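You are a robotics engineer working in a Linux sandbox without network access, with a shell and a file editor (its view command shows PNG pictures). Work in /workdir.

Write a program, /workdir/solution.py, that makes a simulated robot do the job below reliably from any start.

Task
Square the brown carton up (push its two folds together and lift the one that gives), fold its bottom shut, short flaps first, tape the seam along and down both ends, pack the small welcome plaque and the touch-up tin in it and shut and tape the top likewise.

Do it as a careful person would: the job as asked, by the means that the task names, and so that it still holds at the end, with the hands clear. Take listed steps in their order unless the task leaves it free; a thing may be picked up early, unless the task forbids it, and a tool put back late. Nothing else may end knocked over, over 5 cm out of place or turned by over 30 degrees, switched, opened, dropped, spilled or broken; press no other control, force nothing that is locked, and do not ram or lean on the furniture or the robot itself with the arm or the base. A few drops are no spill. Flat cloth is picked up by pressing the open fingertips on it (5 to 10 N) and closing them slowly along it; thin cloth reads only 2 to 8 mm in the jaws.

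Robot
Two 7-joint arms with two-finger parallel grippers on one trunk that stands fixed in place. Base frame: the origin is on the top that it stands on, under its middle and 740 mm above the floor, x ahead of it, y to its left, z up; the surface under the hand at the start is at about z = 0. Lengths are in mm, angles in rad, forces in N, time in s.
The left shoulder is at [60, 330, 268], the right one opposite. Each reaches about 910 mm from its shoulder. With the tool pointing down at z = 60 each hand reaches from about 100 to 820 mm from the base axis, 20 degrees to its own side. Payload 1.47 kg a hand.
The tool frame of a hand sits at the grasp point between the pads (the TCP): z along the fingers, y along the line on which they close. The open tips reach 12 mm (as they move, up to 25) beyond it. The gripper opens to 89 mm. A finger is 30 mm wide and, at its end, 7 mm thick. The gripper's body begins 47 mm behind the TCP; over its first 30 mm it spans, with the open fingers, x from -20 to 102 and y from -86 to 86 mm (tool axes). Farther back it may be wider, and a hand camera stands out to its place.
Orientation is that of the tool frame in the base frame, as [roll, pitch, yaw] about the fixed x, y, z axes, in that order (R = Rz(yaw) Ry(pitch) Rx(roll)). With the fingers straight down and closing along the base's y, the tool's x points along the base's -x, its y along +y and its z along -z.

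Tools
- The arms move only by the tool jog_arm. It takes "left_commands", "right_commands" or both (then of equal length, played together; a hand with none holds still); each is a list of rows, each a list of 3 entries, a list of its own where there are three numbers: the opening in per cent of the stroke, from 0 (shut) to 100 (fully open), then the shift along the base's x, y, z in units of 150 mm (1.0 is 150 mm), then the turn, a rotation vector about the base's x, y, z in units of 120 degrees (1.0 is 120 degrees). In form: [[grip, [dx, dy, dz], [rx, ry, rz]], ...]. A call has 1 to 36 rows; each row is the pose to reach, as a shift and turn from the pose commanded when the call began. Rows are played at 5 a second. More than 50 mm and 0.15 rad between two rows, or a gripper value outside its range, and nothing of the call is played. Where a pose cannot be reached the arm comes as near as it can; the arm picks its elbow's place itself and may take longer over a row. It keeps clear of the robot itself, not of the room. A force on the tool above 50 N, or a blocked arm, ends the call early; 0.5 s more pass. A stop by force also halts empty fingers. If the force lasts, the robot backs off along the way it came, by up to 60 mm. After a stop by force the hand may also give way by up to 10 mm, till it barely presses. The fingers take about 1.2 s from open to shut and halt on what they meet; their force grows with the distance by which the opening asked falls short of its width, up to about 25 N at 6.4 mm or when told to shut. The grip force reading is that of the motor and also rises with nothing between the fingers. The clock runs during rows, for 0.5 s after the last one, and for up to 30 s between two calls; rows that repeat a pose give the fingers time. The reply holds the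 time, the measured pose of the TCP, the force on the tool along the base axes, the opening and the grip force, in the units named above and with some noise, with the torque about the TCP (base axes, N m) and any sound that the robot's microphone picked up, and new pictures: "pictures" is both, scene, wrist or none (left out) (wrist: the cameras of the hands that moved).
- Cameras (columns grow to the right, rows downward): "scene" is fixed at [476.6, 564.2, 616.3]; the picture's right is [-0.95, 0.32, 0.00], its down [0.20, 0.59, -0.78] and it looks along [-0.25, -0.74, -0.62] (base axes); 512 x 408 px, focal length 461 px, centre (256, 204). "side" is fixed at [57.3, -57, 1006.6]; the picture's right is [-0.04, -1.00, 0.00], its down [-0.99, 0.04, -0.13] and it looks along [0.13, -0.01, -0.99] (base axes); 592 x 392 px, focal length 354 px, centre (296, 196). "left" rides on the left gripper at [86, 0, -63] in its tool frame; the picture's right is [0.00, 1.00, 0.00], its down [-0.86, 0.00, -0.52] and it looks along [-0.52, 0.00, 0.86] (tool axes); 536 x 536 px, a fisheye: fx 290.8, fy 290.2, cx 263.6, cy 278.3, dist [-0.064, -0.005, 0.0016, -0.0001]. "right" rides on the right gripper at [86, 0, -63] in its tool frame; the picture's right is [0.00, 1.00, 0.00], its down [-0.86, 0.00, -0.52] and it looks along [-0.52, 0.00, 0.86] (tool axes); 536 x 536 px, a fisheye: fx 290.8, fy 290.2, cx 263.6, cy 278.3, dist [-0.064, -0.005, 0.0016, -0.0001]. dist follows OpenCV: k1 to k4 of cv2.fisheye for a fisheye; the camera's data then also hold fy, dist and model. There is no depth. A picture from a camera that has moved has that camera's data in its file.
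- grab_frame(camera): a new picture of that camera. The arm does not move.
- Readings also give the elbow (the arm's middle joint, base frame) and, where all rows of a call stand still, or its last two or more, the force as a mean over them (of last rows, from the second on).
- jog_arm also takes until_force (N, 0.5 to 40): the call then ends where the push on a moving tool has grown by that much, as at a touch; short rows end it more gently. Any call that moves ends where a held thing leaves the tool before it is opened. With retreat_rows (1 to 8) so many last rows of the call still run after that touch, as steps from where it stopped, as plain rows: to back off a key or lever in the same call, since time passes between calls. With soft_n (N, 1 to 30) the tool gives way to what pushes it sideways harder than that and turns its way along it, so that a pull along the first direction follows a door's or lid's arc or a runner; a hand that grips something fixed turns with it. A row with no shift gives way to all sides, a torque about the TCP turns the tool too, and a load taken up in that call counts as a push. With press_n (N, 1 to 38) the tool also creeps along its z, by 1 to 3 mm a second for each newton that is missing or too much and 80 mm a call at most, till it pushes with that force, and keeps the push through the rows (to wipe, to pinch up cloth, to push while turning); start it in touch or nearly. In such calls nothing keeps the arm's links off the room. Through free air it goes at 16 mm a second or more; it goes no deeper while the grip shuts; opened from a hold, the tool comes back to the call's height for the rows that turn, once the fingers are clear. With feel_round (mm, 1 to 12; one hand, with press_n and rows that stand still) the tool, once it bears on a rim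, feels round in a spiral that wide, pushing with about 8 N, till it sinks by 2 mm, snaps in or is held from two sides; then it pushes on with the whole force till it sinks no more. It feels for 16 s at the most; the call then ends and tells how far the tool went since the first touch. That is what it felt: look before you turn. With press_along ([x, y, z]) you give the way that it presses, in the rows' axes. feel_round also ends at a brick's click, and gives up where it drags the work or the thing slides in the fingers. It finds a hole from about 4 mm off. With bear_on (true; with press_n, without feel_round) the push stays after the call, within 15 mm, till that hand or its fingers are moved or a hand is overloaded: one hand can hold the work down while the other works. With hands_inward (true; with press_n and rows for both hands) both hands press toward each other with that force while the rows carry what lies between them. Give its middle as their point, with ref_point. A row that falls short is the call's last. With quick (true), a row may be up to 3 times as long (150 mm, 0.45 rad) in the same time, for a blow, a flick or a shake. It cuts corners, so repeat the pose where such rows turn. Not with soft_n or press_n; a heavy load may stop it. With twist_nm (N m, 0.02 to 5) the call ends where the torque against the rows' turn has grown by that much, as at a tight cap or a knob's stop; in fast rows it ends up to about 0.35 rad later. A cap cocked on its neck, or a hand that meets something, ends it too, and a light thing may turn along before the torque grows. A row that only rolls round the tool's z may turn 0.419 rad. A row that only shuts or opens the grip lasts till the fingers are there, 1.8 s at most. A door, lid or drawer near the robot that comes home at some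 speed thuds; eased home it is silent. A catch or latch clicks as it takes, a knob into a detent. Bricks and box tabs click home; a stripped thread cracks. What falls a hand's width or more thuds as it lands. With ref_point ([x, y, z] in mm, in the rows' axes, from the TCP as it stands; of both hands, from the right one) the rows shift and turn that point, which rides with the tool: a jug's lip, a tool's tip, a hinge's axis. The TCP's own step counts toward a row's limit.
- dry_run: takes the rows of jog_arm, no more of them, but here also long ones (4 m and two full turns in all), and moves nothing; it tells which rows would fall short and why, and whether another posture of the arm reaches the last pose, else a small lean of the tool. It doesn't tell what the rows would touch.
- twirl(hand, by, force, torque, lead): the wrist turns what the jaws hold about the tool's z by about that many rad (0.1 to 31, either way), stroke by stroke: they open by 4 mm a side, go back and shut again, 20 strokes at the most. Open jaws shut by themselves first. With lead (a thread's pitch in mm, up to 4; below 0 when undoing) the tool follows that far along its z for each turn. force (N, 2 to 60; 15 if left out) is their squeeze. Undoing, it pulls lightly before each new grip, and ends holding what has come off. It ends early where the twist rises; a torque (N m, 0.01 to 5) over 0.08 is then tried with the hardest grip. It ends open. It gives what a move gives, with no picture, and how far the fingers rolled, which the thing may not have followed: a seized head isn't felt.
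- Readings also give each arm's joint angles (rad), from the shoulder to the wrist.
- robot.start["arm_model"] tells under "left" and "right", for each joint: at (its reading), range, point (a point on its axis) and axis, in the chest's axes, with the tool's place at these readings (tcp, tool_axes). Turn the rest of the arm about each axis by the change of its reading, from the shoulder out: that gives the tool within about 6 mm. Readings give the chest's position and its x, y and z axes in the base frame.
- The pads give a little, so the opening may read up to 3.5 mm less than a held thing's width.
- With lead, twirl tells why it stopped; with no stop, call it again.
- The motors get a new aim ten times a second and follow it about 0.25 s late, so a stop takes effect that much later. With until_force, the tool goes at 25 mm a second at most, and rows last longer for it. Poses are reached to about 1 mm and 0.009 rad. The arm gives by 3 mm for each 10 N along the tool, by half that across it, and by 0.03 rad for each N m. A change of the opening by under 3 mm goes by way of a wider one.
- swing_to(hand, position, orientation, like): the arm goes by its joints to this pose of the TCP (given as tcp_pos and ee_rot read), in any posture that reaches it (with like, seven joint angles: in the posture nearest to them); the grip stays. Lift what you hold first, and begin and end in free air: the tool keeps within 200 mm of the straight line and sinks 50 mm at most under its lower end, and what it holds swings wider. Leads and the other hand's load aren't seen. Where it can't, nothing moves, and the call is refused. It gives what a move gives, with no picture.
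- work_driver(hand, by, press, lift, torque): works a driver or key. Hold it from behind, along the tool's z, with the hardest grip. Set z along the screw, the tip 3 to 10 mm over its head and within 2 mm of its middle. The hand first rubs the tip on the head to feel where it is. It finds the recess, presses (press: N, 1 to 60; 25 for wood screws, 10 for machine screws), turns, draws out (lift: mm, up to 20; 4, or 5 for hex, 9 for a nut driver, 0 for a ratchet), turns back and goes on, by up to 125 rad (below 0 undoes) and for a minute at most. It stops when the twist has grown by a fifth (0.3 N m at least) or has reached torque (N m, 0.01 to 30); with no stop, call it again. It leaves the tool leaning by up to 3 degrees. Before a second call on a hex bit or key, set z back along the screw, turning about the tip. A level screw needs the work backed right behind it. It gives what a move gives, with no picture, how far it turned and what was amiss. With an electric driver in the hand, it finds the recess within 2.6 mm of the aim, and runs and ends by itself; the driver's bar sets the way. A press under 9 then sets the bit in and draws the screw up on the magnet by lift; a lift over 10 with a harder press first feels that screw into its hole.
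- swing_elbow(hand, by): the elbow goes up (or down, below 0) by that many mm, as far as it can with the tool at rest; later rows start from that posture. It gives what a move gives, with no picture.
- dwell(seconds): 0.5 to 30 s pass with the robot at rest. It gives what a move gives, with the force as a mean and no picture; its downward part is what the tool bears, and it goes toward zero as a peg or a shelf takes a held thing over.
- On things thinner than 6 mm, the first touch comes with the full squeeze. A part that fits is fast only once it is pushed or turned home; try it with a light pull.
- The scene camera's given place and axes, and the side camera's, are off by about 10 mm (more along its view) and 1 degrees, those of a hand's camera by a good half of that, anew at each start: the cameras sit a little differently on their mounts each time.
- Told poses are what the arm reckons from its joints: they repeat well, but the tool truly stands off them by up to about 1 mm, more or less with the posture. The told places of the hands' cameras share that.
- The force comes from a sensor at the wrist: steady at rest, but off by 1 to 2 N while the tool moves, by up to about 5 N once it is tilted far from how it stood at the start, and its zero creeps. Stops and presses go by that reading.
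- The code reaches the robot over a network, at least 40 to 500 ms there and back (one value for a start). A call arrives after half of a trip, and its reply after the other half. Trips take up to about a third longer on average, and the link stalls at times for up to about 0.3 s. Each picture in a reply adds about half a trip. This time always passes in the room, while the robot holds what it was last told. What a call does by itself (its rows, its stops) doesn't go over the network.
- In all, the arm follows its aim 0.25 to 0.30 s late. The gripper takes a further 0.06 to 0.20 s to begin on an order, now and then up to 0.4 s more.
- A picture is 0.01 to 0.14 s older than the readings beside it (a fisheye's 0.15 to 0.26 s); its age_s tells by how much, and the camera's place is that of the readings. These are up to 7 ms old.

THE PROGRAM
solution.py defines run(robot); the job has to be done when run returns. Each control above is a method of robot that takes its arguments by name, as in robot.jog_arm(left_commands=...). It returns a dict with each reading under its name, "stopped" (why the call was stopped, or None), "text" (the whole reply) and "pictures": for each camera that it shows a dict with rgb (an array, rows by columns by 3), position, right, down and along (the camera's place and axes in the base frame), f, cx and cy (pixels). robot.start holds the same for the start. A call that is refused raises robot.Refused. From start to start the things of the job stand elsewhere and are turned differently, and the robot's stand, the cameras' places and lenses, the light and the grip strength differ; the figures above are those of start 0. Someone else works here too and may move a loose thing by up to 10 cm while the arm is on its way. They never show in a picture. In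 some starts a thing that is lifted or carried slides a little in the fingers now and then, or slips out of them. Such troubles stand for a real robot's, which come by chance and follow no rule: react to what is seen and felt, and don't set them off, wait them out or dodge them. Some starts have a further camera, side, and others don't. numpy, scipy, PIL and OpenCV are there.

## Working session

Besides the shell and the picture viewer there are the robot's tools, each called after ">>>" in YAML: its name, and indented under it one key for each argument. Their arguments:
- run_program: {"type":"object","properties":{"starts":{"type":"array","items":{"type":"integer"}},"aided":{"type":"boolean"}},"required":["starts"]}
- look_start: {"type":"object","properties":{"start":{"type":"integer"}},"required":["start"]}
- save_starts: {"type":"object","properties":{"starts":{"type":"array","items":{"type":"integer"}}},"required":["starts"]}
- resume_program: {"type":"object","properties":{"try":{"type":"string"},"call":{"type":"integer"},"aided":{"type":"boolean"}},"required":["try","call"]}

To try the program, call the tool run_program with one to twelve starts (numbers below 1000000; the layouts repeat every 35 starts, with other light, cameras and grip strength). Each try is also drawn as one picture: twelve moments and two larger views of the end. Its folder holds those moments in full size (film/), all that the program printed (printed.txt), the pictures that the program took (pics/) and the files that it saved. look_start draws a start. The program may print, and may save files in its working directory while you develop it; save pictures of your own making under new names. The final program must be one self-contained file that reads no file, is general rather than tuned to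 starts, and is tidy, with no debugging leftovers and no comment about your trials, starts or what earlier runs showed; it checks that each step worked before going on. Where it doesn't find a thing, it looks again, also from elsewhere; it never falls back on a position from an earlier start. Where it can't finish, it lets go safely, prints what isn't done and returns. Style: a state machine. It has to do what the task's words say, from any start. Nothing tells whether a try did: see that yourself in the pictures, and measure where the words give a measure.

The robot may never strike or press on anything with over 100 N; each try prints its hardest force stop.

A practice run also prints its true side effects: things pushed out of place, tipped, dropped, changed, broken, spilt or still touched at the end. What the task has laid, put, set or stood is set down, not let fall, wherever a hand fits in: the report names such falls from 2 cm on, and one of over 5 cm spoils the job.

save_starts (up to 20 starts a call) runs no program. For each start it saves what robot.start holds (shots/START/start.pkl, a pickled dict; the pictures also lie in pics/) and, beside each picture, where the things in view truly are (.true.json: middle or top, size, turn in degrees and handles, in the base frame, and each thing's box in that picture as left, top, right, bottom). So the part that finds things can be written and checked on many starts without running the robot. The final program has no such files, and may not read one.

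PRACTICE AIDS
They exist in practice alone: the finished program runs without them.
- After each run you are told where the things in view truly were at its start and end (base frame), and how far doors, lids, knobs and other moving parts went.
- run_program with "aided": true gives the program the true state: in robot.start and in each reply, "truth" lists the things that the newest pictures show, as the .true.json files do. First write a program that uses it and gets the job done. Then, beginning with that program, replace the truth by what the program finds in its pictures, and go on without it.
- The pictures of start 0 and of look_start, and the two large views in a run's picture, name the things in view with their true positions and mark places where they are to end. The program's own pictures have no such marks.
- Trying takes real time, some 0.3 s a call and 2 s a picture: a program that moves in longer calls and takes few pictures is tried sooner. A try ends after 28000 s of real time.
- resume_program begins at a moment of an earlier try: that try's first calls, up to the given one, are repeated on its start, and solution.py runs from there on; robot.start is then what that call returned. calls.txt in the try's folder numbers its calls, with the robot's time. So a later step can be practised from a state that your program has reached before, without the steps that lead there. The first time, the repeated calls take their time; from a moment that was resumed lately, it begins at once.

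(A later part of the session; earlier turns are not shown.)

View /tmp/a.png

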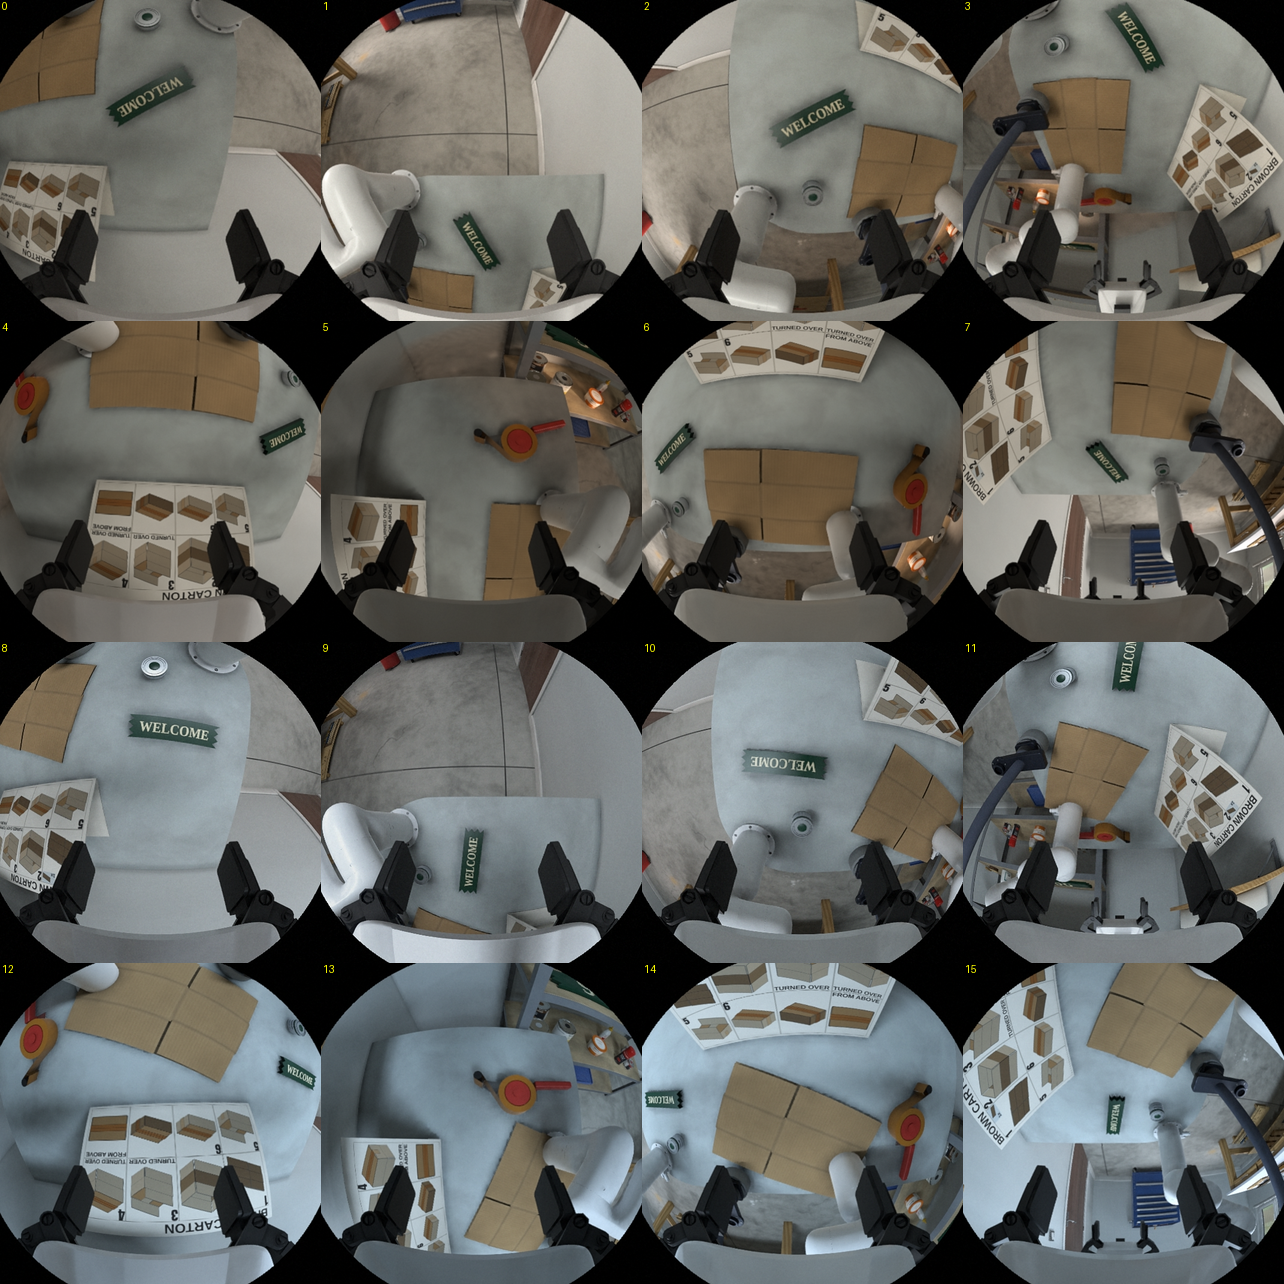

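```bash
cd /workdir && ls && wc -l src/* dev/*.py && cat src/10_geometry.py src/20_arms.py
```

```text
__pycache__
dev
pics
runs
shots
solution.py
src
start0
  113 src/10_geometry.py
  220 src/20_arms.py
  165 src/30_rig.py
   14 src/40_view.py
   69 src/58_things.py
   52 src/61_turn.py
  109 src/62_flaps.py
  122 src/64_tape.py
   37 src/66_pack.py
    2 dev/begin.py
   37 dev/cam.py
   71 dev/dbg.py
   21 dev/e1.py
   13 dev/e2.py
   12 dev/e3.py
   13 dev/e4.py
   18 dev/e5.py
   30 dev/kin.py
   28 dev/l.py
   70 dev/lib0.py
   41 dev/mock.py
   15 dev/mont.py
    8 dev/off.py
    5 dev/room.py
   14 dev/srch.py
  122 dev/steps.py
   11 dev/summ.py
   13 dev/v.py
 1445 total
import re

import cv2
import numpy as np
from scipy import ndimage, optimize
from scipy.spatial.transform import Rotation

X, Y, Z = np.eye(3)
HANDS = LEFT, RIGHT = "left", "right"
SIDE = {LEFT: 1, RIGHT: -1}
OTHER = {LEFT: RIGHT, RIGHT: LEFT}


class Trouble(Exception):
    """A step did not work."""


def need(condition, complaint):
    if not condition:
        raise Trouble(complaint)


# ---------------------------------------------------------------- geometry

def vec(*values):
    return np.array(values, float)


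def norm(v):
    return np.linalg.norm(v, axis=-1)


def unit(v):
    v = np.asarray(v, float)
    return v / norm(v)[..., None]


def sind(degrees):
    return np.sin(np.radians(degrees))


def cosd(degrees):
    return np.cos(np.radians(degrees))


def wrap(degrees, period=360):
    return (degrees + period / 2) % period - period / 2


def turn(axis, degrees):
    return Rotation.from_rotvec(unit(axis) * np.radians(degrees)).as_matrix()


def rotvec(matrix):
    return Rotation.from_matrix(matrix).as_rotvec()


def axes(z, x):
    """The orientation with this z whose x lies as near to the given x as it can."""
    z = unit(z)
    x = unit(np.asarray(x, float) - z * np.dot(x, z))
    return np.column_stack([x, np.cross(z, x), z])


class Pose:
    """A rigid placement; `a @ b` chains placements, `a.at(points)` maps points."""

    def __init__(self, p=(0, 0, 0), R=np.eye(3)):
        self.p, self.R = np.array(p, float), np.array(R, float)

    @staticmethod
    def flat(x, y, yaw=0.0, z=0.0):
        return Pose((x, y, z), turn(Z, yaw))

    @property
    def yaw(self):
        return np.degrees(np.arctan2(self.R[1, 0], self.R[0, 0]))

    def __matmul__(self, other):
        return Pose(self.at(other.p), self.R @ other.R)

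    def at(self, points):
        return np.asarray(points, float) @ self.R.T + self.p

    def inverse(self):
        return Pose(-self.R.T @ self.p, self.R.T)

    def shifted(self, by):
        return Pose(self.p + by, self.R)

    def turned(self, R, about):
        return Pose(about + R @ (self.p - about), R @ self.R)

    def gap(self, other):
        return norm(other.p - self.p), norm(rotvec(other.R @ self.R.T))

    def toward(self, other, share):
        part = Rotation.from_rotvec(share * rotvec(other.R @ self.R.T)).as_matrix()
        return Pose(self.p + share * (other.p - self.p), part @ self.R)


def line(start, end, step=35.0, step_turn=0.13):
    """Poses after `start` up to `end`, no farther apart than the steps."""
    way, angle = start.gap(end)
    count = int(max(1, np.ceil(way / step), np.ceil(angle / step_turn)))
    return [start.toward(end, k / count) for k in range(1, count + 1)]


def placed(R, local, where):
    """The pose of orientation R that brings its own point `local` to `where`."""
    return Pose(np.asarray(where, float) - R @ np.asarray(local, float), R)


# ---------------------------------------------------------------- the arms' shape and reach

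LOW = vec(-3.054, -2.024, -3.054, -0.052, -3.054, -1.658, -3.054)
HIGH = vec(3.054, 2.059, 3.054, 3.159, 3.054, 3.106, 3.054)
LINKS = ((0, 0, 268), (-90, 0, 0), (90, 0, 293), (90, 52.5, 0),
         (90, 77.5, 342.5), (90, 0, 0), (-90, 76, 247))      # twist, length, offset
# Balls that cover an arm: link, centre in that link's frame, radius.
BALLS = np.array([
    (0, 0, 0, -45, 58), (0, 0, 45, -10, 58), (1, 0, -20, 85, 55), (1, 0, -85, 65, 58),
    (1, 0, -150, 15, 56), (2, 5, 0, -85, 52), (2, 40, 0, -20, 58), (2, 52, -45, 0, 52),
    (3, 10, -10, 75, 52), (3, 50, -60, 55, 55), (3, 77, -115, 10, 52),
    (4, 0, 0, -175, 48), (4, 0, 15, -120, 48), (4, 0, 55, -70, 42), (4, 0, 65, 0, 48),
    (5, 0, 0, 0, 48), (5, 40, 0, 0, 52), (6, 0, 0, -250, 44), (6, 0, 0, -205, 44),
    (6, 0, 0, -160, 46), (6, 0, 22, -115, 40), (6, 0, -22, -115, 40), (6, 0, 26, -70, 34),
    (6, 0, -26, -70, 34), (6, -42, 0, -98, 27), (6, 52, 0, -103, 16), (6, 88, 0, -78, 22),
    (6, 0, 0, -20, 22), (6, 0, 0, 8, 17)], float)
JAW_BALLS = np.array([(0, 66, -62, 22), (0, -66, -62, 22), (0, 50, -25, 18), (0, -50, -25, 18),
                      (0, 48, -3, 15), (0, -48, -3, 15)], float)
CAMERA = Pose((86, 0, -63), turn(Y, -31.1))     # z: its view; x: up in its picture


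def joint_signs(hand):
    """The left arm is the mirror image of the right one."""
    return vec(-SIDE[hand], 1, -SIDE[hand], -1, -SIDE[hand], 1, -SIDE[hand])


def link_frames(hand, q):
    """Origins (n, 7, 3) and axes (n, 7, 3, 3) of the links; the last is the tool."""
    angles = np.atleast_2d(q) * joint_signs(hand) + vec(0, 0, 0, np.pi, 0, 0, 0)
    count = len(angles)
    origins, frames = np.empty((count, 7, 3)), np.empty((count, 7, 3, 3))
    p = np.tile(vec(60, 330 * SIDE[hand], 0), (count, 1))
    x, y, z = (np.tile(axis, (count, 1)) for axis in (X, Y, Z))
    cosines, sines = np.cos(angles), np.sin(angles)
    for k, (twist, length, offset) in enumerate(LINKS):
        if twist:
            y, z = (z, -y) if twist > 0 else (-z, y)
        p = p + length * x + offset * z
        c, s = cosines[:, k, None], sines[:, k, None]
        x, y = c * x + s * y, c * y - s * x
        origins[:, k] = p
        frames[:, k, :, 0], frames[:, k, :, 1], frames[:, k, :, 2] = x, y, z
    return origins, frames


def tool_pose(hand, q):
    origins, frames = link_frames(hand, q)
    return Pose(origins[0, 6], frames[0, 6])


def reach(hand, pose, q, rounds=6, ease=0.0):
    """Moves each posture in q to the tool pose; gives them and which got there."""
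    q = np.atleast_2d(q).astype(float)
    for k in range(rounds + 1):
        origins, frames = link_frames(hand, q)
        error = np.hstack([(pose.p - origins[:, 6]) / 300,
                           rotvec(pose.R @ frames[:, 6].transpose(0, 2, 1))])
        there = norm(error) < 2e-3
        if k == rounds or (there.all() and not ease):
            return q, there
        spin = frames[..., 2] * joint_signs(hand)[:, None]
        slope = np.concatenate([np.cross(spin, origins[:, 6:] - origins) / 300, spin], 2)
        jacobian = slope.transpose(0, 2, 1)
        inverse = slope @ np.linalg.inv(jacobian @ slope + 1e-3 * np.eye(6))
        step = inverse @ error[..., None]
        if ease and k < rounds - 5:
            strain = ((2 * q - HIGH - LOW) / (HIGH - LOW)) ** 5
            step -= ease * (np.eye(7) - inverse @ jacobian) @ strain[..., None]
        step = step[..., 0]
        step *= np.minimum(1, 0.5 / (np.abs(step).max(1, keepdims=True) + 1e-9))
        q = np.clip(q + step, LOW, HIGH)


def joint_room(q):
    return np.minimum(q - LOW, HIGH - q).min(-1)


def arm_balls(hand, q, extra):
    """Centres (n, m, 3), radii and links of an arm's balls with `extra` ones on its tool."""
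    balls = np.vstack([BALLS, np.column_stack([np.full(len(extra), 6), extra])])
    links = balls[:, 0].astype(int)
    if hand == "left":
        balls[np.isin(links, (0, 2, 4)), 2] *= -1
        balls[np.isin(links, (1, 3, 5)), 3] *= -1
    origins, frames = link_frames(hand, q)
    centres = origins[:, links] + np.einsum("nmij,mj->nmi", frames[:, links], balls[:, 1:4])
    return centres, balls[:, 4], links


class Block:
    """A box to keep clear of, between two corners in the frame `pose`."""

    def __init__(self, corner, opposite, pose=Pose()):
        corner, opposite = vec(*corner), vec(*opposite)
        self.to_local = (pose @ Pose((corner + opposite) / 2)).inverse()
        self.half = np.abs(opposite - corner) / 2

    def distance(self, points):
        over = np.abs(self.to_local.at(points)) - self.half
        return norm(np.maximum(over, 0)) + np.minimum(over.max(-1), 0)


MAST = [Block((-110, -32, 0), (65, 32, 118)), Block((-130, -70, 720), (45, 70, 900))]


def post_distance(points, x, y, height, radius):
    above = np.maximum(points[..., 2] - height, 0)
    return np.sqrt((points[..., 0] - x) ** 2 + (points[..., 1] - y) ** 2 + above ** 2) - radius


def ball_gaps(centres, radii, other_centres, other_radii):
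    apart = norm(centres[:, :, None] - other_centres[:, None])
    return (apart - radii[:, None] - other_radii).min((1, 2))


class Space:
    """The free space of one arm: what it carries, the other arm and the room."""

    def __init__(self, hand, extra, other, blocks):
        self.hand, self.extra, self.other, self.blocks = hand, extra, other, blocks

    def gaps(self, q):
        """For each posture, the gaps to the table, to the arm itself and to each obstacle."""
        centres, radii, links = arm_balls(self.hand, q, self.extra)
        side, number, far = SIDE[self.hand], np.arange(len(links)), links >= 4
        table = (centres[:, links > 1, 2] - radii[links > 1]).min(1)
        itself = (post_distance(centres[:, far], 60, 330 * side, 200, 58) - np.maximum(radii[far], 35)).min(1)
        for outer, inner, slack in ((number >= 13, links <= 1, 15), (number >= len(BALLS), links <= 3, 0),
                                    (links == 6, links <= 3, 15)):
            itself = np.minimum(itself, slack + ball_gaps(centres[:, outer], radii[outer],
                                                          centres[:, inner], radii[inner]))
        distances = [post_distance(centres, 0, 0, 1200, 28), post_distance(centres, 0, 0, 30, 52),
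                     post_distance(centres, 60, -330 * side, 200, 58)]
        distances += [block.distance(centres) for block in MAST + self.blocks]
        gaps = [table, itself] + [(distance - radii)[:, links > 0].min(1) for distance in distances]
        if self.other is not None:
            gaps.append(ball_gaps(centres[:, links > 1], radii[links > 1], *self.other))
        return np.column_stack(gaps)

    def clearance(self, q):
        gaps = self.gaps(q)
        return np.minimum(gaps[:, 0] + 35, gaps[:, 1:].min(1))

    def postures(self, poses, now, seeds=40):
        """(merit, posture) at the first pose from which the arm follows them all, best first."""
        random = np.random.default_rng(0)
        q = np.vstack([now, now + random.normal(0, 0.5, (seeds // 4, 7)),
                       random.uniform(LOW, HIGH, (seeds, 7)) * 0.8])
        q, there = reach(self.hand, poses[0], np.clip(q, LOW, HIGH), rounds=35, ease=0.15)
        first = q = q[there]
        if not len(q):
            return []
        room, clear, haste = joint_room(q), self.clearance(q), np.zeros(len(q))
        for start, end in zip(poses, poses[1:]):
            for pose in line(start, end, 25, 0.12):
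                moved, there = reach(self.hand, pose, q)
                haste = np.maximum(haste, np.abs(moved - q).max(1))
                q = moved
                room = np.where(there, np.minimum(room, joint_room(q)), -1)
                clear = np.minimum(clear, self.clearance(q))
        merit = (4 * np.minimum(room, 0.45) + np.minimum(clear, 45) / 20 - 3 * np.maximum(haste - 0.2, 0)
                 - 0.2 * norm(first - now))
        usable = (room > 0.06) & (clear > 0) & (haste < 0.7)
        self.report = [(round(room[k], 2), round(clear[k]), round(haste[k], 2)) for k in np.argsort(-merit)[:2]]  # DEV
        return [(merit[k], first[k]) for k in np.argsort(-merit) if usable[k]]

    def raised(self, q):
        """Postures like q with the tool lifted, or drawn back and lifted."""
        pose = tool_pose(self.hand, q)
        tries = [reach(self.hand, pose.shifted(up * Z - back * pose.R[:, 2]), q, 12)
                 for up, back in ((70, 0), (50, 50), (160, 20))]
        return [moved[0] for moved, there in tries if there[0]]

    def way(self, start, end, random):
        """Postures that lead from start to end by straight, free stretches; or None."""
        given = self.gaps(np.array([start, end])) - 2
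        wanted = vec(80, 18, *[28] * (given.shape[1] - 2))

        def free(a, b):
            q = np.linspace(a, b, int(np.abs(b - a).max() / 0.06) + 2)
            eased = np.minimum(given[0] + np.outer(norm(q - start), wanted + 15),
                               given[1] + np.outer(norm(q - end), wanted + 15))
            return (self.gaps(q) >= np.minimum(wanted, eased)).all()

        def shortened(path):
            short = [start]
            while path:
                k = next(k for k in range(len(path) - 1, -1, -1) if k == 0 or free(short[-1], path[k]))
                short.append(path[k])
                path = path[k + 1:]
            return short

        if free(start, end):
            return [end]
        trees, found = ([[start]], [[end]]), []
        aims = self.raised(start) + self.raised(end)
        for attempt in range(900):
            if len(found) > 3 or (found and attempt > 60):
                break
            if attempt < len(aims):
                aim = aims[attempt]
            else:
                aim = start + random.random() * (end - start) + random.normal(0, 0.3 + attempt / 300, 7)
                aim = np.clip(aim, LOW + 0.4, HIGH - 0.4)
                if (self.gaps(aim) < wanted).any():
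                    continue
            joined = []
            for tree in trees:
                nearest = sorted(tree, key=lambda path: norm(path[-1] - aim) + 0.3 * len(path))[:2]
                path = next((path for path in nearest if free(path[-1], aim)), None)
                if path is not None:
                    tree.append(path + [aim])
                    joined.append(path)
            if len(joined) == 2:
                found.append(shortened(joined[0][1:] + [aim] + joined[1][::-1]))
        if not found:
            return None
        return min(found, key=lambda path: norm(np.diff(path, axis=0)).sum() + 0.5 * len(path))[1:]
```

```bash
cd /workdir && cat src/30_rig.py src/40_view.py src/58_things.py
```

```text
# ---------------------------------------------------------------- moving the robot

class Rig:
    """The robot's controls in terms of poses, with what has to be kept clear of."""

    def __init__(self, robot):
        self.robot, self.reply = robot, robot.start
        self.aim = {hand: self.pose(hand) for hand in HANDS}
        self.grip = {hand: min(100.0, self.width(hand) / 0.888) for hand in HANDS}
        self.load = {hand: np.zeros((0, 4)) for hand in HANDS}
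        self.blocks = {}
        self.sounds = []
        self.random = np.random.default_rng(1)

    def note(self, reply):
        self.reply = reply
        for told in reply["text"].splitlines():
            if told.startswith("heard:"):
                self.sounds += [sound.strip() for sound in told[6:].split(",")]

    def pose(self, hand):
        R = Rotation.from_euler("xyz", self.reply[hand + "_ee_rot"]).as_matrix()
        return Pose(self.reply[hand + "_tcp_pos"], R)

    def joints(self, hand):
        return vec(*self.reply[hand + "_joint angles"])

    def width(self, hand):
        return self.reply[hand + "_gripper_width"]

    def force(self, hand):
        return vec(*self.reply.get(hand + "_mean force", self.reply[hand + "_force"]))

    def picture(self, camera):
        return View(self.robot.grab_frame(camera=camera)["pictures"][camera])

    def tool_balls(self, hand):
        jaws = JAW_BALLS * vec(1, 0.3 + 0.007 * self.grip[hand], 1, 1)
        return np.vstack([jaws, self.load[hand]])

    def space(self, hand, ignore=(), alone=False):
        other = OTHER[hand]
        centres, radii, _ = arm_balls(other, self.joints(other), self.tool_balls(other))
        blocks = [block for name, some in self.blocks.items() if name not in ignore for block in some]
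        return Space(hand, self.tool_balls(hand), None if alone else (centres, radii), blocks)

    def merely_let_go(self):
        """Whether the last call ended only because an empty hand left what it was touching."""
        return any(f"({hand} hand): the held thing left" in self.reply["text"] and not len(self.load[hand])
                   for hand in HANDS)

    def jog(self, paths, **options):
        """One call with a row for each pose; tells whether the hands got to the last."""
        starts = dict(self.aim)
        rows = {hand + "_commands": [[float(self.grip[hand]), ((pose.p - starts[hand].p) / 150).tolist(),
                                      (rotvec(pose.R @ starts[hand].R.T) / np.radians(120)).tolist()]
                                     for pose in path] for hand, path in paths.items()}
        self.note(self.robot.jog_arm(**rows, **options))
        self.aim.update({hand: path[-1] for hand, path in paths.items()})
        astray = [hand for hand in HANDS if self.reply["stopped"]
                  or np.any(np.array(self.aim[hand].gap(self.pose(hand))) > (16, 0.12))]
        for hand in astray:
            self.aim[hand] = now = self.pose(hand)
            if hand in paths and "on the row's line" in self.reply["text"]:
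                way = [pose for a, b in zip([starts[hand]] + paths[hand], paths[hand])
                       for pose in line(a, b, 0.3, 0.003)]
                self.aim[hand] = min(way, key=lambda pose: np.dot(pose.gap(now), (1, 20)))
        return not astray

    def play(self, paths, grips=None, **options):
        """Plays equally long lists of poses, one a hand; tells whether they ran to their end."""
        self.grip.update(grips or {})
        while all(paths.values()):
            lead = max(len(line(self.aim[hand], path[0], 45, 0.145)) for hand, path in paths.items())
            paths = {hand: [self.aim[hand].toward(path[0], k / lead) for k in range(1, lead)] + path
                     for hand, path in paths.items()}
            played = 36
            if not self.jog({hand: path[:played] for hand, path in paths.items()}, **options):
                if not self.merely_let_go():
                    return False
                row = re.search(r"in row (\d+)", self.reply["text"])
                played = int(row[1]) - 1 if row else min(36, *map(len, paths.values())) - 1
            paths = {hand: path[played:] for hand, path in paths.items()}
        return True

    def move(self, hand, *poses, step=35.0, grip=None, **options):
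        """One hand goes straight from pose to pose."""
        path = [self.aim[hand]]
        for pose in poses:
            path += line(path[-1], pose, step)
        return self.play({hand: path[1:]}, None if grip is None else {hand: grip}, **options)

    def move_both(self, poses, step=35.0, grips=None, **options):
        count = max(len(line(self.aim[hand], pose, step)) for hand, pose in poses.items())
        return self.play({hand: [self.aim[hand].toward(pose, k / count) for k in range(1, count + 1)]
                          for hand, pose in poses.items()}, grips, **options)

    def shift(self, hand, by, **options):
        return self.move(hand, self.aim[hand].shifted(by), **options)

    def set_grip(self, hand, opening):
        self.play({hand: [self.aim[hand]]}, {hand: opening})

    def set_grips(self, left, right):
        if (left, right) != (self.grip[LEFT], self.grip[RIGHT]):
            self.move_both(self.aim, grips={LEFT: left, RIGHT: right})

    def bear(self, hand, along, force, zero, farthest=14):
        """Edges on until the hand pushes with this force; tells whether it does."""
        gone = 0
        for _ in range(10):
            lack = force + (self.force(hand) - zero) @ along
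            if abs(lack) < 0.15 * force:
                return True
            step = np.clip(lack / 3, -5, 5)
            gone += step
            if gone > farthest:
                break
            self.shift(hand, step * along, step=2.5)
        return False

    def rest(self, seconds=0.5):
        self.note(self.robot.dwell(seconds=seconds))

    def swing(self, hand, q, halvings=1):
        """Goes straight in the joints to posture q, in parts that keep the tool near its chord."""
        start = self.joints(hand)
        tips = link_frames(hand, np.linspace(start, q, 12))[0][:, 6]
        tame = (norm(tips - np.linspace(tips[0], tips[-1], 12)).max() < 120
                and tips[:, 2].min() > tips[[0, -1], 2].min() - 30)
        if tame:
            pose = tool_pose(hand, q)
            try:
                self.note(self.robot.swing_to(
                    hand=hand, position=pose.p.tolist(), like=q.tolist(),
                    orientation=Rotation.from_matrix(pose.R).as_euler("xyz").tolist()))
            except self.robot.Refused:
                if not halvings:
                    return False
                halvings -= 1
            else:
                self.aim[hand] = pose
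                if not self.reply["stopped"]:
                    return True
                self.aim = {either: self.pose(either) for either in HANDS}
                need(self.merely_let_go(), f"the {hand} arm was stopped on its way")
                return self.swing(hand, q, halvings)
        return self.swing(hand, (start + q) / 2, halvings) and self.swing(hand, q, halvings)

    def travel(self, hand, *courses, ignore=(), alone=False):
        """Goes by a free way to the first pose of one of the courses, in a posture that suits
        its later poses. Earlier courses are preferred. Gives the number of the one taken."""
        along, space, now = self.space(hand, ignore, alone), self.space(hand), self.joints(hand)
        choices = []
        for number, course in enumerate(courses):
            found = [(merit - 0.04 * number, number, q) for merit, q in along.postures(course, now)]
            choices += [choice for choice in found if space.clearance(choice[2])[0] > -5][:3]
            if choices and max(choice[0] for choice in choices) > 3.7 - 0.06 * number:
                break
        for _, number, q in sorted(choices, key=lambda choice: -choice[0])[:6]:
            way = space.way(self.joints(hand), q, self.random)
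            if way and all(self.swing(hand, stop) for stop in way):
                return number
        raise Trouble(f"the {hand} arm finds no way to {courses[0][0].p.round()}")

# ---------------------------------------------------------------- pictures

class View:
    """A picture with its camera."""

    def __init__(self, picture):
        self.rgb = np.asarray(picture["rgb"], np.uint8)
        self.eye = vec(*picture["position"])
        self.axes = np.array([picture["right"], picture["down"], picture["along"]], float)
        self.centre = vec(picture["cx"], picture["cy"])
        self.focal = vec(picture["f"], picture.get("fy", picture["f"]))
        self.bend = picture["dist"] if picture.get("model") == "fisheye" else None


# ---------------------------------------------------------------- picking and placing
# A loose thing's frame: origin on the table under its middle (the gun: its handle), x along it.

PLAQUE, TIN, GUN = "plaque", "tin", "tape gun"
WIDTH = {PLAQUE: 52, TIN: 51, GUN: 23}
OUTLINE = {PLAQUE: ((-100, -26, 0), (100, 26, 19)), TIN: ((-26, -26, 0), (26, 26, 46)),
           GUN: ((-65, -48, 0), (250, 83, 62))}
HULL = {PLAQUE: np.array([(x, 0, 10, 28) for x in (-80, -40, 40, 80)], float),
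        TIN: np.array([(0, 0, 23, 33)], float),
        GUN: np.array([(-45, 0, 29, 18), (-10, 0, 29, 18), (55, 0, 29, 18), (195, -15, 29, 32), (232, -28, 29, 30)]
                      + [(129 + 31 * cosd(a), 27 + 31 * sind(a), 29, 34) for a in range(0, 360, 60)])}
HOVER = 100 * Z


def from_above(height, yaw=0, offset=0, lean=0):
    """A grasp with the fingertips at this height."""
    R = turn(Z, yaw) @ turn(Y, lean) @ axes(-Z, X)
    return placed(R, (0, 0, 22), (offset, 0, height + 15 * abs(sind(lean))))


def opening(name, spare):
    return (WIDTH[name] + spare) / 0.888


def holds(rig, hand, name):
    return abs(rig.width(hand) - WIDTH[name]) < 6


def mark(rig, name, pose):
    rig.blocks[name] = [Block(*OUTLINE[name], pose)]


def grasp_thing(rig, hand, name, pose, grasp):
    """From above the thing, goes down, grips it and lifts it."""
    target = pose @ grasp
    down = rig.move(hand, target.shifted(HOVER), target.shifted(55 * Z)) and rig.move(hand, target, until_force=9)
    if down:
        rig.set_grip(hand, 0)
        if not holds(rig, hand, name):
            rig.set_grip(hand, opening(name, 25))
    rig.shift(hand, HOVER, step=15)
    need(down and holds(rig, hand, name), f"the {name} is not in the hand")
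    rig.blocks.pop(name, None)
    rig.load[hand] = np.column_stack([grasp.inverse().at(HULL[name][:, :3]), HULL[name][:, 3]])


def lower(rig, hand, target, start=25):
    """Lowers the held thing until it is borne; gives how far above the target that was."""
    rig.move(hand, target.shifted(start * Z), step=20)
    rig.move(hand, target.shifted(-4 * Z), step=4, until_force=4)
    return rig.pose(hand).p[2] - target.p[2]


def let_go(rig, hand, name, spare=20):
    rig.set_grip(hand, opening(name, spare))
    rig.load[hand] = np.zeros((0, 4))


def put_down(rig, hand, name, grasp, goals):
    """Sets the held thing on the table at the first goal that can be reached; gives that goal."""
    goal = goals[rig.travel(hand, *[[(goal @ grasp).shifted(HOVER), goal @ grasp] for goal in goals])]
    need(holds(rig, hand, name), f"the {name} has slipped out of the hand")
    lower(rig, hand, goal @ grasp, 45)
    let_go(rig, hand, name)
    rig.shift(hand, HOVER, step=20)
    mark(rig, name, goal)
    return goal
```

```bash
cd /workdir && cat src/61_turn.py src/62_flaps.py src/64_tape.py src/66_pack.py
```

```text
# ---------------------------------------------------------------- turning the carton over
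# A hold is (x, y, z, yaw, roll, lean, gap): the point between the hands and the carton's heading,
# how the hands are rolled about its length and lean on its ends, and their distance from those.

BENCH = 245                     # how far ahead both hands can roll freely
SQUEEZE = -3


def holding(hand, hold):
    x, y, z, yaw, roll, lean, gap = hold
    R = turn(Y, roll) @ axes((0, -SIDE[hand] * cosd(lean), -sind(lean)), Z)
    return Pose.flat(x, y, yaw, z) @ placed(R, (0, 0, 23.2), SIDE[hand] * (124 + gap + 15 * abs(sind(lean))) * Y)


def carry(rig, holds, step):
    way = []
    for start, end in zip(holds, holds[1:]):
        count = max(len(line(holding(hand, start), holding(hand, end), step, 0.1)) for hand in HANDS)
        way += list(np.linspace(start, end, count + 1)[1:])
    return rig.play({hand: [holding(hand, hold) for hold in way] for hand in HANDS})


def roll_carton(rig, places):
    """Takes the carton between the fingertips, carries it through these holds and lets go."""
    holds = [(*places[0], 25)] + [(*place, SQUEEZE) for place in places] + [(*places[-1], 25)]
    rig.set_grips(50, 50)
    for hand in HANDS:
        rig.travel(hand, [holding(hand, hold) for hold in holds], ignore=["carton"], alone=True)
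    before = rig.force(LEFT) - rig.force(RIGHT)
    held = carry(rig, holds[:2], 5) and (rig.force(LEFT) - rig.force(RIGHT) - before)[1] > 7
    if not held:
        carry(rig, holds[1::-1], 5)
    need(held, "the hands do not feel the carton between them")
    need(carry(rig, holds[1:-2], 20) and carry(rig, holds[-3:-1], 8), "the carton was stopped on its way")
    carry(rig, holds[-2:], 5)


def stand_carton(rig, tube):
    """From lying on its side to standing bottom up."""
    roll_carton(rig, [(*tube.p, tube.yaw, 225, -15), (BENCH - 13, 10, 175, 0, 225, -15),
                      (BENCH - 10, 0, 180, 0, 270, -15), (BENCH, 0, 170, 0, 315, -15),
                      (BENCH, 0, 137, 0, 315, -15)])


def flip_carton(rig, box):
    """From bottom up to upright."""
    roll_carton(rig, [(*box.p[:2], 120, box.yaw, 235, -15), (BENCH, 0, 200, 0, 235, -15),
                      (BENCH + 10, 0, 220, 0, 190, -7.5), (BENCH + 10, 0, 220, 0, 145, 0),
                      (BENCH + 10, 0, 220, 0, 100, 7.5), (BENCH, 0, 200, 0, 55, 15),
                      (BENCH, 0, 100, 0, 55, 15), (BENCH, 0, 69, 0, 55, 15)])


# ---------------------------------------------------------------- folding the flaps
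# The carton's frame: origin in its middle, y along the seam, z up.

LID = 52.5                      # height of the shut flaps over the middle
SHUT_TIPS = np.array([(x, y, 24.2) for x in (-15, 15) for y in (-6, 6)])


def carton_block(box, top=137):
    return [Block((-89, -124, -140), (89, 124, top), box)]


def from_end(hand, lean, camera=1):
    """Fingers down and leaning in from the hand's own end; camera 1: outward, -1: inward."""
    return axes((0, -SIDE[hand] * sind(lean), -cosd(lean)), camera * SIDE[hand] * Y)


def flap_axes(outward, angle):
    """Along a flap folded by this angle, and its outer normal."""
    return Z * cosd(angle) - outward * sind(angle), outward * cosd(angle) + Z * sind(angle)


def on_flap(R, hinge, outward, angle, radius):
    """The shut fingertips touching the outside of a flap."""
    along, normal = flap_axes(outward, angle)
    tip = SHUT_TIPS.mean(0)
    stand_off = 2 - ((SHUT_TIPS - tip) @ R.T @ normal).min()
    return placed(R, tip, hinge + radius * along + stand_off * normal)


def slide_carton(rig, box, goal, top=137):
    """Takes the standing carton between the open hands, which squares it, and sets it at the goal."""
    def hands(pose, gap, lift=0):
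        return {hand: pose @ placed(from_end(hand, 33), (-15, 0, 12), (0, SIDE[hand] * (124 + gap), 25 + lift))
                for hand in HANDS}

    rig.set_grips(100, 100)
    rig.blocks["carton"] = carton_block(box, top)
    course = [hands(box, 35, 70), hands(box, 25), hands(box, 0), hands(goal, 0), hands(goal, 35, 70)]
    for hand in HANDS:
        rig.travel(hand, [poses[hand] for poses in course], ignore=["carton"], alone=True)
    need(rig.move_both(hands(box, 25)) and rig.move_both(hands(box, -2.5), step=5),
         "the hands were stopped beside the carton")
    way = [hands(pose, -2.5, 2) for pose in line(box, goal, 7, 0.04)] + [hands(goal, -2.5)]
    arrived = rig.play({hand: [poses[hand] for poses in way] for hand in HANDS})
    need(arrived, "the carton was stopped on its way")
    rig.blocks["carton"] = carton_block(goal, top)
    rig.move_both(hands(goal, 25), step=8)
    rig.move_both(hands(goal, 35, 70))


def fold_short_flaps(rig, box, deepest):
    """Folds both short flaps in at once, far past level, since they spring back."""
    def pushing(hand, angle):
        R = from_end(hand, np.interp(angle, (100, 160), (15, 0)))
        return box @ on_flap(R, vec(0, 122 * SIDE[hand], 46.5), SIDE[hand] * Y, angle, 58)

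    def fold(angles, **options):
        return rig.play({hand: [pushing(hand, angle) for angle in angles] for hand in HANDS}, **options)

    rig.set_grips(0, 0)
    rig.blocks["carton"] = carton_block(box)
    for hand in HANDS:
        course = [pushing(hand, angle) for angle in (-25, 60, deepest)]
        rig.travel(hand, [course[0].shifted(50 * Z)] + course, ignore=["carton"], alone=True)
    folded = fold(range(-25, 106, 5)) and fold(range(110, deepest + 1, 4), until_force=10)
    fold(range(110, 49, -10))
    rig.move_both({hand: pushing(hand, 50).shifted(80 * Z) for hand in HANDS})
    need(folded, "a short flap met something")


def fold_long_flaps(rig, box):
    """The left hand turns the far flap in while the right one keeps the short flaps down.
    Still holding the carton by that flap, it lets the right one crease both flaps."""
    def pinching(angle, y=103):
        along, _ = flap_axes(X, angle)
        return box @ Pose(vec(87, y, 50.5) + 64 * along, axes(-Y * cosd(20) - along * sind(20), along))

    def keeping(height):
        return box @ placed(axes(-Z, -X), (0, 0, 12), (-38, 0, height))

    def pushing(side, angle):
        R = axes((0, sind(22), -cosd(22)), -Y)
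        radius = np.interp(angle, (20, 70), (66, 56))
        return box @ on_flap(R, vec(87 * side, 10, 50.5), side * X, angle, radius)

    rig.set_grips(45, 100)
    rig.blocks["carton"] = carton_block(box)
    rig.travel(LEFT, [pinching(0, 175), pinching(0), pinching(62), pinching(62, 175)],
               ignore=["carton"], alone=True)
    over_near, over_far = pushing(-1, -15).shifted(50 * Z), pushing(1, 45).shifted(40 * Z)
    rig.travel(RIGHT, [keeping(175), keeping(44), keeping(175)], ignore=["carton"], alone=True)
    need(rig.move(LEFT, pinching(0), step=15), "the hand was stopped at the long flap")
    rig.set_grip(LEFT, 0)
    need(rig.move(RIGHT, keeping(95)) and rig.move(RIGHT, keeping(43), step=8),
         "the short flaps cannot be held down")
    need(rig.move(LEFT, *[pinching(angle) for angle in range(2, 63, 3)], until_force=18), "a long flap jams")
    rig.move(RIGHT, keeping(175))
    rig.set_grip(RIGHT, 0)
    rig.travel(RIGHT, [over_near, pushing(-1, -15), pushing(-1, 90), over_far, pushing(1, 90)], ignore=["carton"])
    rig.move(RIGHT, pushing(-1, -15))
    need(rig.move(RIGHT, *[pushing(-1, angle) for angle in range(-10, 61, 5)], until_force=18), "a long flap jams")
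    rig.move(RIGHT, *[pushing(-1, angle) for angle in (68, 76, 84, 89, 93, 93, 80, 65, 50, 35)], over_far)
    rig.move(RIGHT, pushing(1, 45), pushing(1, 55), pushing(1, 61))
    rig.set_grip(LEFT, 16)
    rig.move(LEFT, pinching(62, 175), step=12)
    rig.move(RIGHT, *[pushing(1, angle) for angle in (68, 76, 84, 89, 93, 93, 80, 65, 50, 35)], over_far)
    rig.blocks["carton"] = carton_block(box, 118)


# ---------------------------------------------------------------- taping

ROLLER = vec(235, -32, 29)      # in the gun's frame
ROLLER_RADIUS = 12.5
GUN_GRASP = Pose((36, 0, 31), axes((sind(48), 0, -cosd(48)), (1, 0, 1)))
LEG = 52                        # how far the tape goes down each end


class Taper:
    """Runs the gun in the right hand over a carton that the left hand holds.

    A spot is (y, z, facing, pitch, push): where the roller touches, which way the card faces there
    (0: the left end, 90: up, 180: the right end), how steeply the gun stands and how hard it
    presses. A push below zero is a gap of so many mm."""

    def __init__(self, rig, box, grasp):
        self.rig, self.box, self.grasp = rig, box, grasp
        self.felt = np.zeros(3)         # where the faces are felt, against where they were thought
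        self.spot = self.zero = None

    @staticmethod
    def normal(spot):
        return Y * cosd(spot[2]) + Z * sind(spot[2])

    def pose(self, spot):
        """What the hand must aim at, given how wrist and pads yield under the push."""
        (y, z, _, pitch, push), normal = spot, self.normal(spot)
        centre = vec(0, y, z) + self.felt + (ROLLER_RADIUS + max(0, -push)) * normal
        tool = placed(axes(X, Y * cosd(pitch) - Z * sind(pitch)), ROLLER, centre) @ self.grasp
        force = max(0, push) * normal
        sag = Rotation.from_rotvec(-0.05 * np.cross(centre - tool.p, force) / 1000).as_matrix()
        return self.box @ Pose(tool.p - 0.2 * force, sag @ tool.R)

    def settle(self):
        """Corrects the place of the face until the roller presses as it should."""
        normal, push = self.normal(self.spot), self.spot[4]
        outward = self.box.R @ normal
        lever = norm(np.cross(self.pose(self.spot).R @ self.grasp.inverse().at(ROLLER), outward))
        give = 0.25 + 0.05 * lever ** 2 / 1000
        for _ in range(9):
            excess = (self.rig.force(RIGHT) - self.zero) @ outward - push
            if -0.17 < excess / push < 0.33:
                return
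            self.felt += np.clip(excess * give, -5, 5) * normal
            need(abs(self.felt @ normal) < 20, "the roller does not meet the carton")
            self.rig.move(RIGHT, self.pose(self.spot), step=2)
        raise Trouble("the carton gives way under the roller")

    def set_down(self, spot):
        self.spot, self.zero = spot, self.rig.force(RIGHT)
        self.felt += 4 * self.normal(spot)
        self.rig.move(RIGHT, self.pose(spot), step=4)
        self.settle()

    def roll(self, *spots):
        way = []
        for start, end in zip((self.spot,) + spots, spots):
            count = int(norm(np.subtract(end, start) * (1, 1, 0.4, 2, 1.5)) / 6) + 2
            way += list(np.linspace(start, end, count)[1:])
        need(self.rig.play({RIGHT: [self.pose(spot) for spot in way]}), "the gun was stopped")
        self.spot = spots[-1]

    def hold(self, pose, force):
        self.rig.travel(LEFT, [pose.shifted(90 * Z), pose], ignore=["carton"])
        zero = self.rig.force(LEFT)
        self.rig.move(LEFT, pose.shifted(55 * Z))
        self.rig.move(LEFT, pose.shifted(-2 * Z), step=6)
        need(self.rig.bear(LEFT, -Z, force, zero) and abs(self.rig.pose(LEFT).p[2] - pose.p[2]) < 5,
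             "the flaps do not lie level under the hand")

    def tack(self):
        """Holds both long flaps down and joins them with a short length of tape."""
        rig, first, last = self.rig, (-15, LID, 90, 52, 9), (-70, LID, 90, 52, 9)
        approach = [self.pose(first[:4] + (-85,)), self.pose(first[:4] + (-14,))]
        retreat = [self.pose(last[:4] + (-20,)), self.pose((-130, LID, 90, 60, -95))]
        rig.set_grip(LEFT, 100)
        self.hold(self.box @ placed(from_end(LEFT, 40, -1), (-15, 0, 12), (0, 88, LID)), 18)
        rig.travel(RIGHT, approach + retreat, ignore=["carton"])
        rig.move(RIGHT, approach[1], step=20)
        rig.sounds.clear()
        self.set_down(first)
        self.roll(last)
        self.settle()
        rig.move(RIGHT, *retreat, step=15)
        rig.shift(LEFT, 90 * Z, step=10)
        need("rip" in rig.sounds, "no tape came off the gun")

    def strip(self):
        """One length of tape up the left end, along the seam and down the right end."""
        rig, foot = self.rig, LID - LEG
        approach = [(-40, LID, 90, 64, -50), (60, LID, 90, 75, -30), (150, LID, 90, 80, -20),
                    (124, 25, 0, 99, -22), (124, foot, 0, 99, -14)]
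        stretches = [
            [(124, 47, 0, 99, 6.5), (124, 47, 42, 97, 6), (119, LID, 42, 96, 6), (119, LID, 90, 93, 6),
             (104, LID, 90, 89, 8)],
            [(50, LID, 90, 76, 10)],
            [(-30, LID, 90, 62, 10)],
            [(-100, LID, 90, 52, 9)],
            [(-117, LID, 90, 50, 7), (-121, LID, 100, 49, -4), (-124, 50, 150, 45, -5), (-124, 42, 180, 42, -5),
             (-124, 42, 180, 42, 6.5)],
            [(-124, 15, 180, 42, 6.5)]]
        retreat = [(-124, foot, 180, 54, -25), (-124, foot, 180, 56, -60), (-124, LID + 30, 180, 70, -75)]
        rig.blocks["carton"] = carton_block(self.box, 60)
        rig.set_grip(LEFT, 0)
        self.hold(self.box @ placed(turn(Z, 44) @ from_end(LEFT, 47), (15, 0, 24.2), (-66, 35, LID)), 28)
        course = approach + [spots[-1] for spots in stretches] + retreat
        rig.travel(RIGHT, [self.pose(spot) for spot in course], ignore=["carton"])
        rig.move(RIGHT, *map(self.pose, approach[1:]), step=15)
        self.set_down((124, foot, 0, 99, 6.5))
        self.roll((124, 15, 0, 99, 6.5))
        self.settle()
        rig.sounds.clear()
        for spots in stretches:
            self.roll(*spots)
            self.settle()
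        whole = "rip" in rig.sounds and "snap" not in rig.sounds
        self.roll((-124, foot, 180, 42, 6.5), (-124, foot, 180, 54, 4))       # tipped, the blade cuts
        rig.move(RIGHT, *map(self.pose, retreat), step=15)
        rig.shift(LEFT, 90 * Z, step=10)
        need(whole, "the tape parted early")


# ---------------------------------------------------------------- packing

FLOOR = -44.5                   # height of the carton's floor over its middle


def set_inside(rig, hand, name, box, grasp, x):
    """Sets the held thing on the floor of the open carton; tells whether it got there."""
    def target(side):
        return box @ Pose((x, -8 * side, FLOOR + grasp.p[2]), axes(-Z, side * Y))

    side = (1, -1)[rig.travel(hand, *[[target(side).shifted(215 * Z), target(side)] for side in (1, -1)],
                              ignore=["carton"])]
    need(holds(rig, hand, name), f"the {name} has slipped out of the hand")
    inside = lower(rig, hand, target(side), 205) < 15
    if inside:
        let_go(rig, hand, name, 9)
    rig.move(hand, target(side).shifted(215 * Z), step=20)
    return inside


def push_plaque_aside(rig, hand, box):
    """Slides the plaque to the near wall, which frees the middle of the floor."""
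    def finger(side, x, lean, height):
        return box @ placed(turn(Y, lean) @ axes(-Z, side * Y), (0, 0, 24.2), (x, -8 * side, FLOOR + height))

    def course(side):
        return [finger(side, 47, -16, 215), finger(side, 47, -16, 7), finger(side, -17, 5, 7),
                finger(side, -10, 5, 12), finger(side, -8, 5, 215)]

    rig.set_grip(hand, 0)
    poses = course((1, -1)[rig.travel(hand, course(1), course(-1), ignore=["carton"])])
    down = rig.move(hand, poses[1], until_force=5)
    rig.move(hand, *(poses[2:4] if down else poses[:1]), step=6)
    rig.move(hand, poses[4], step=20)
    need(down, "the finger does not get down beside the plaque")
```

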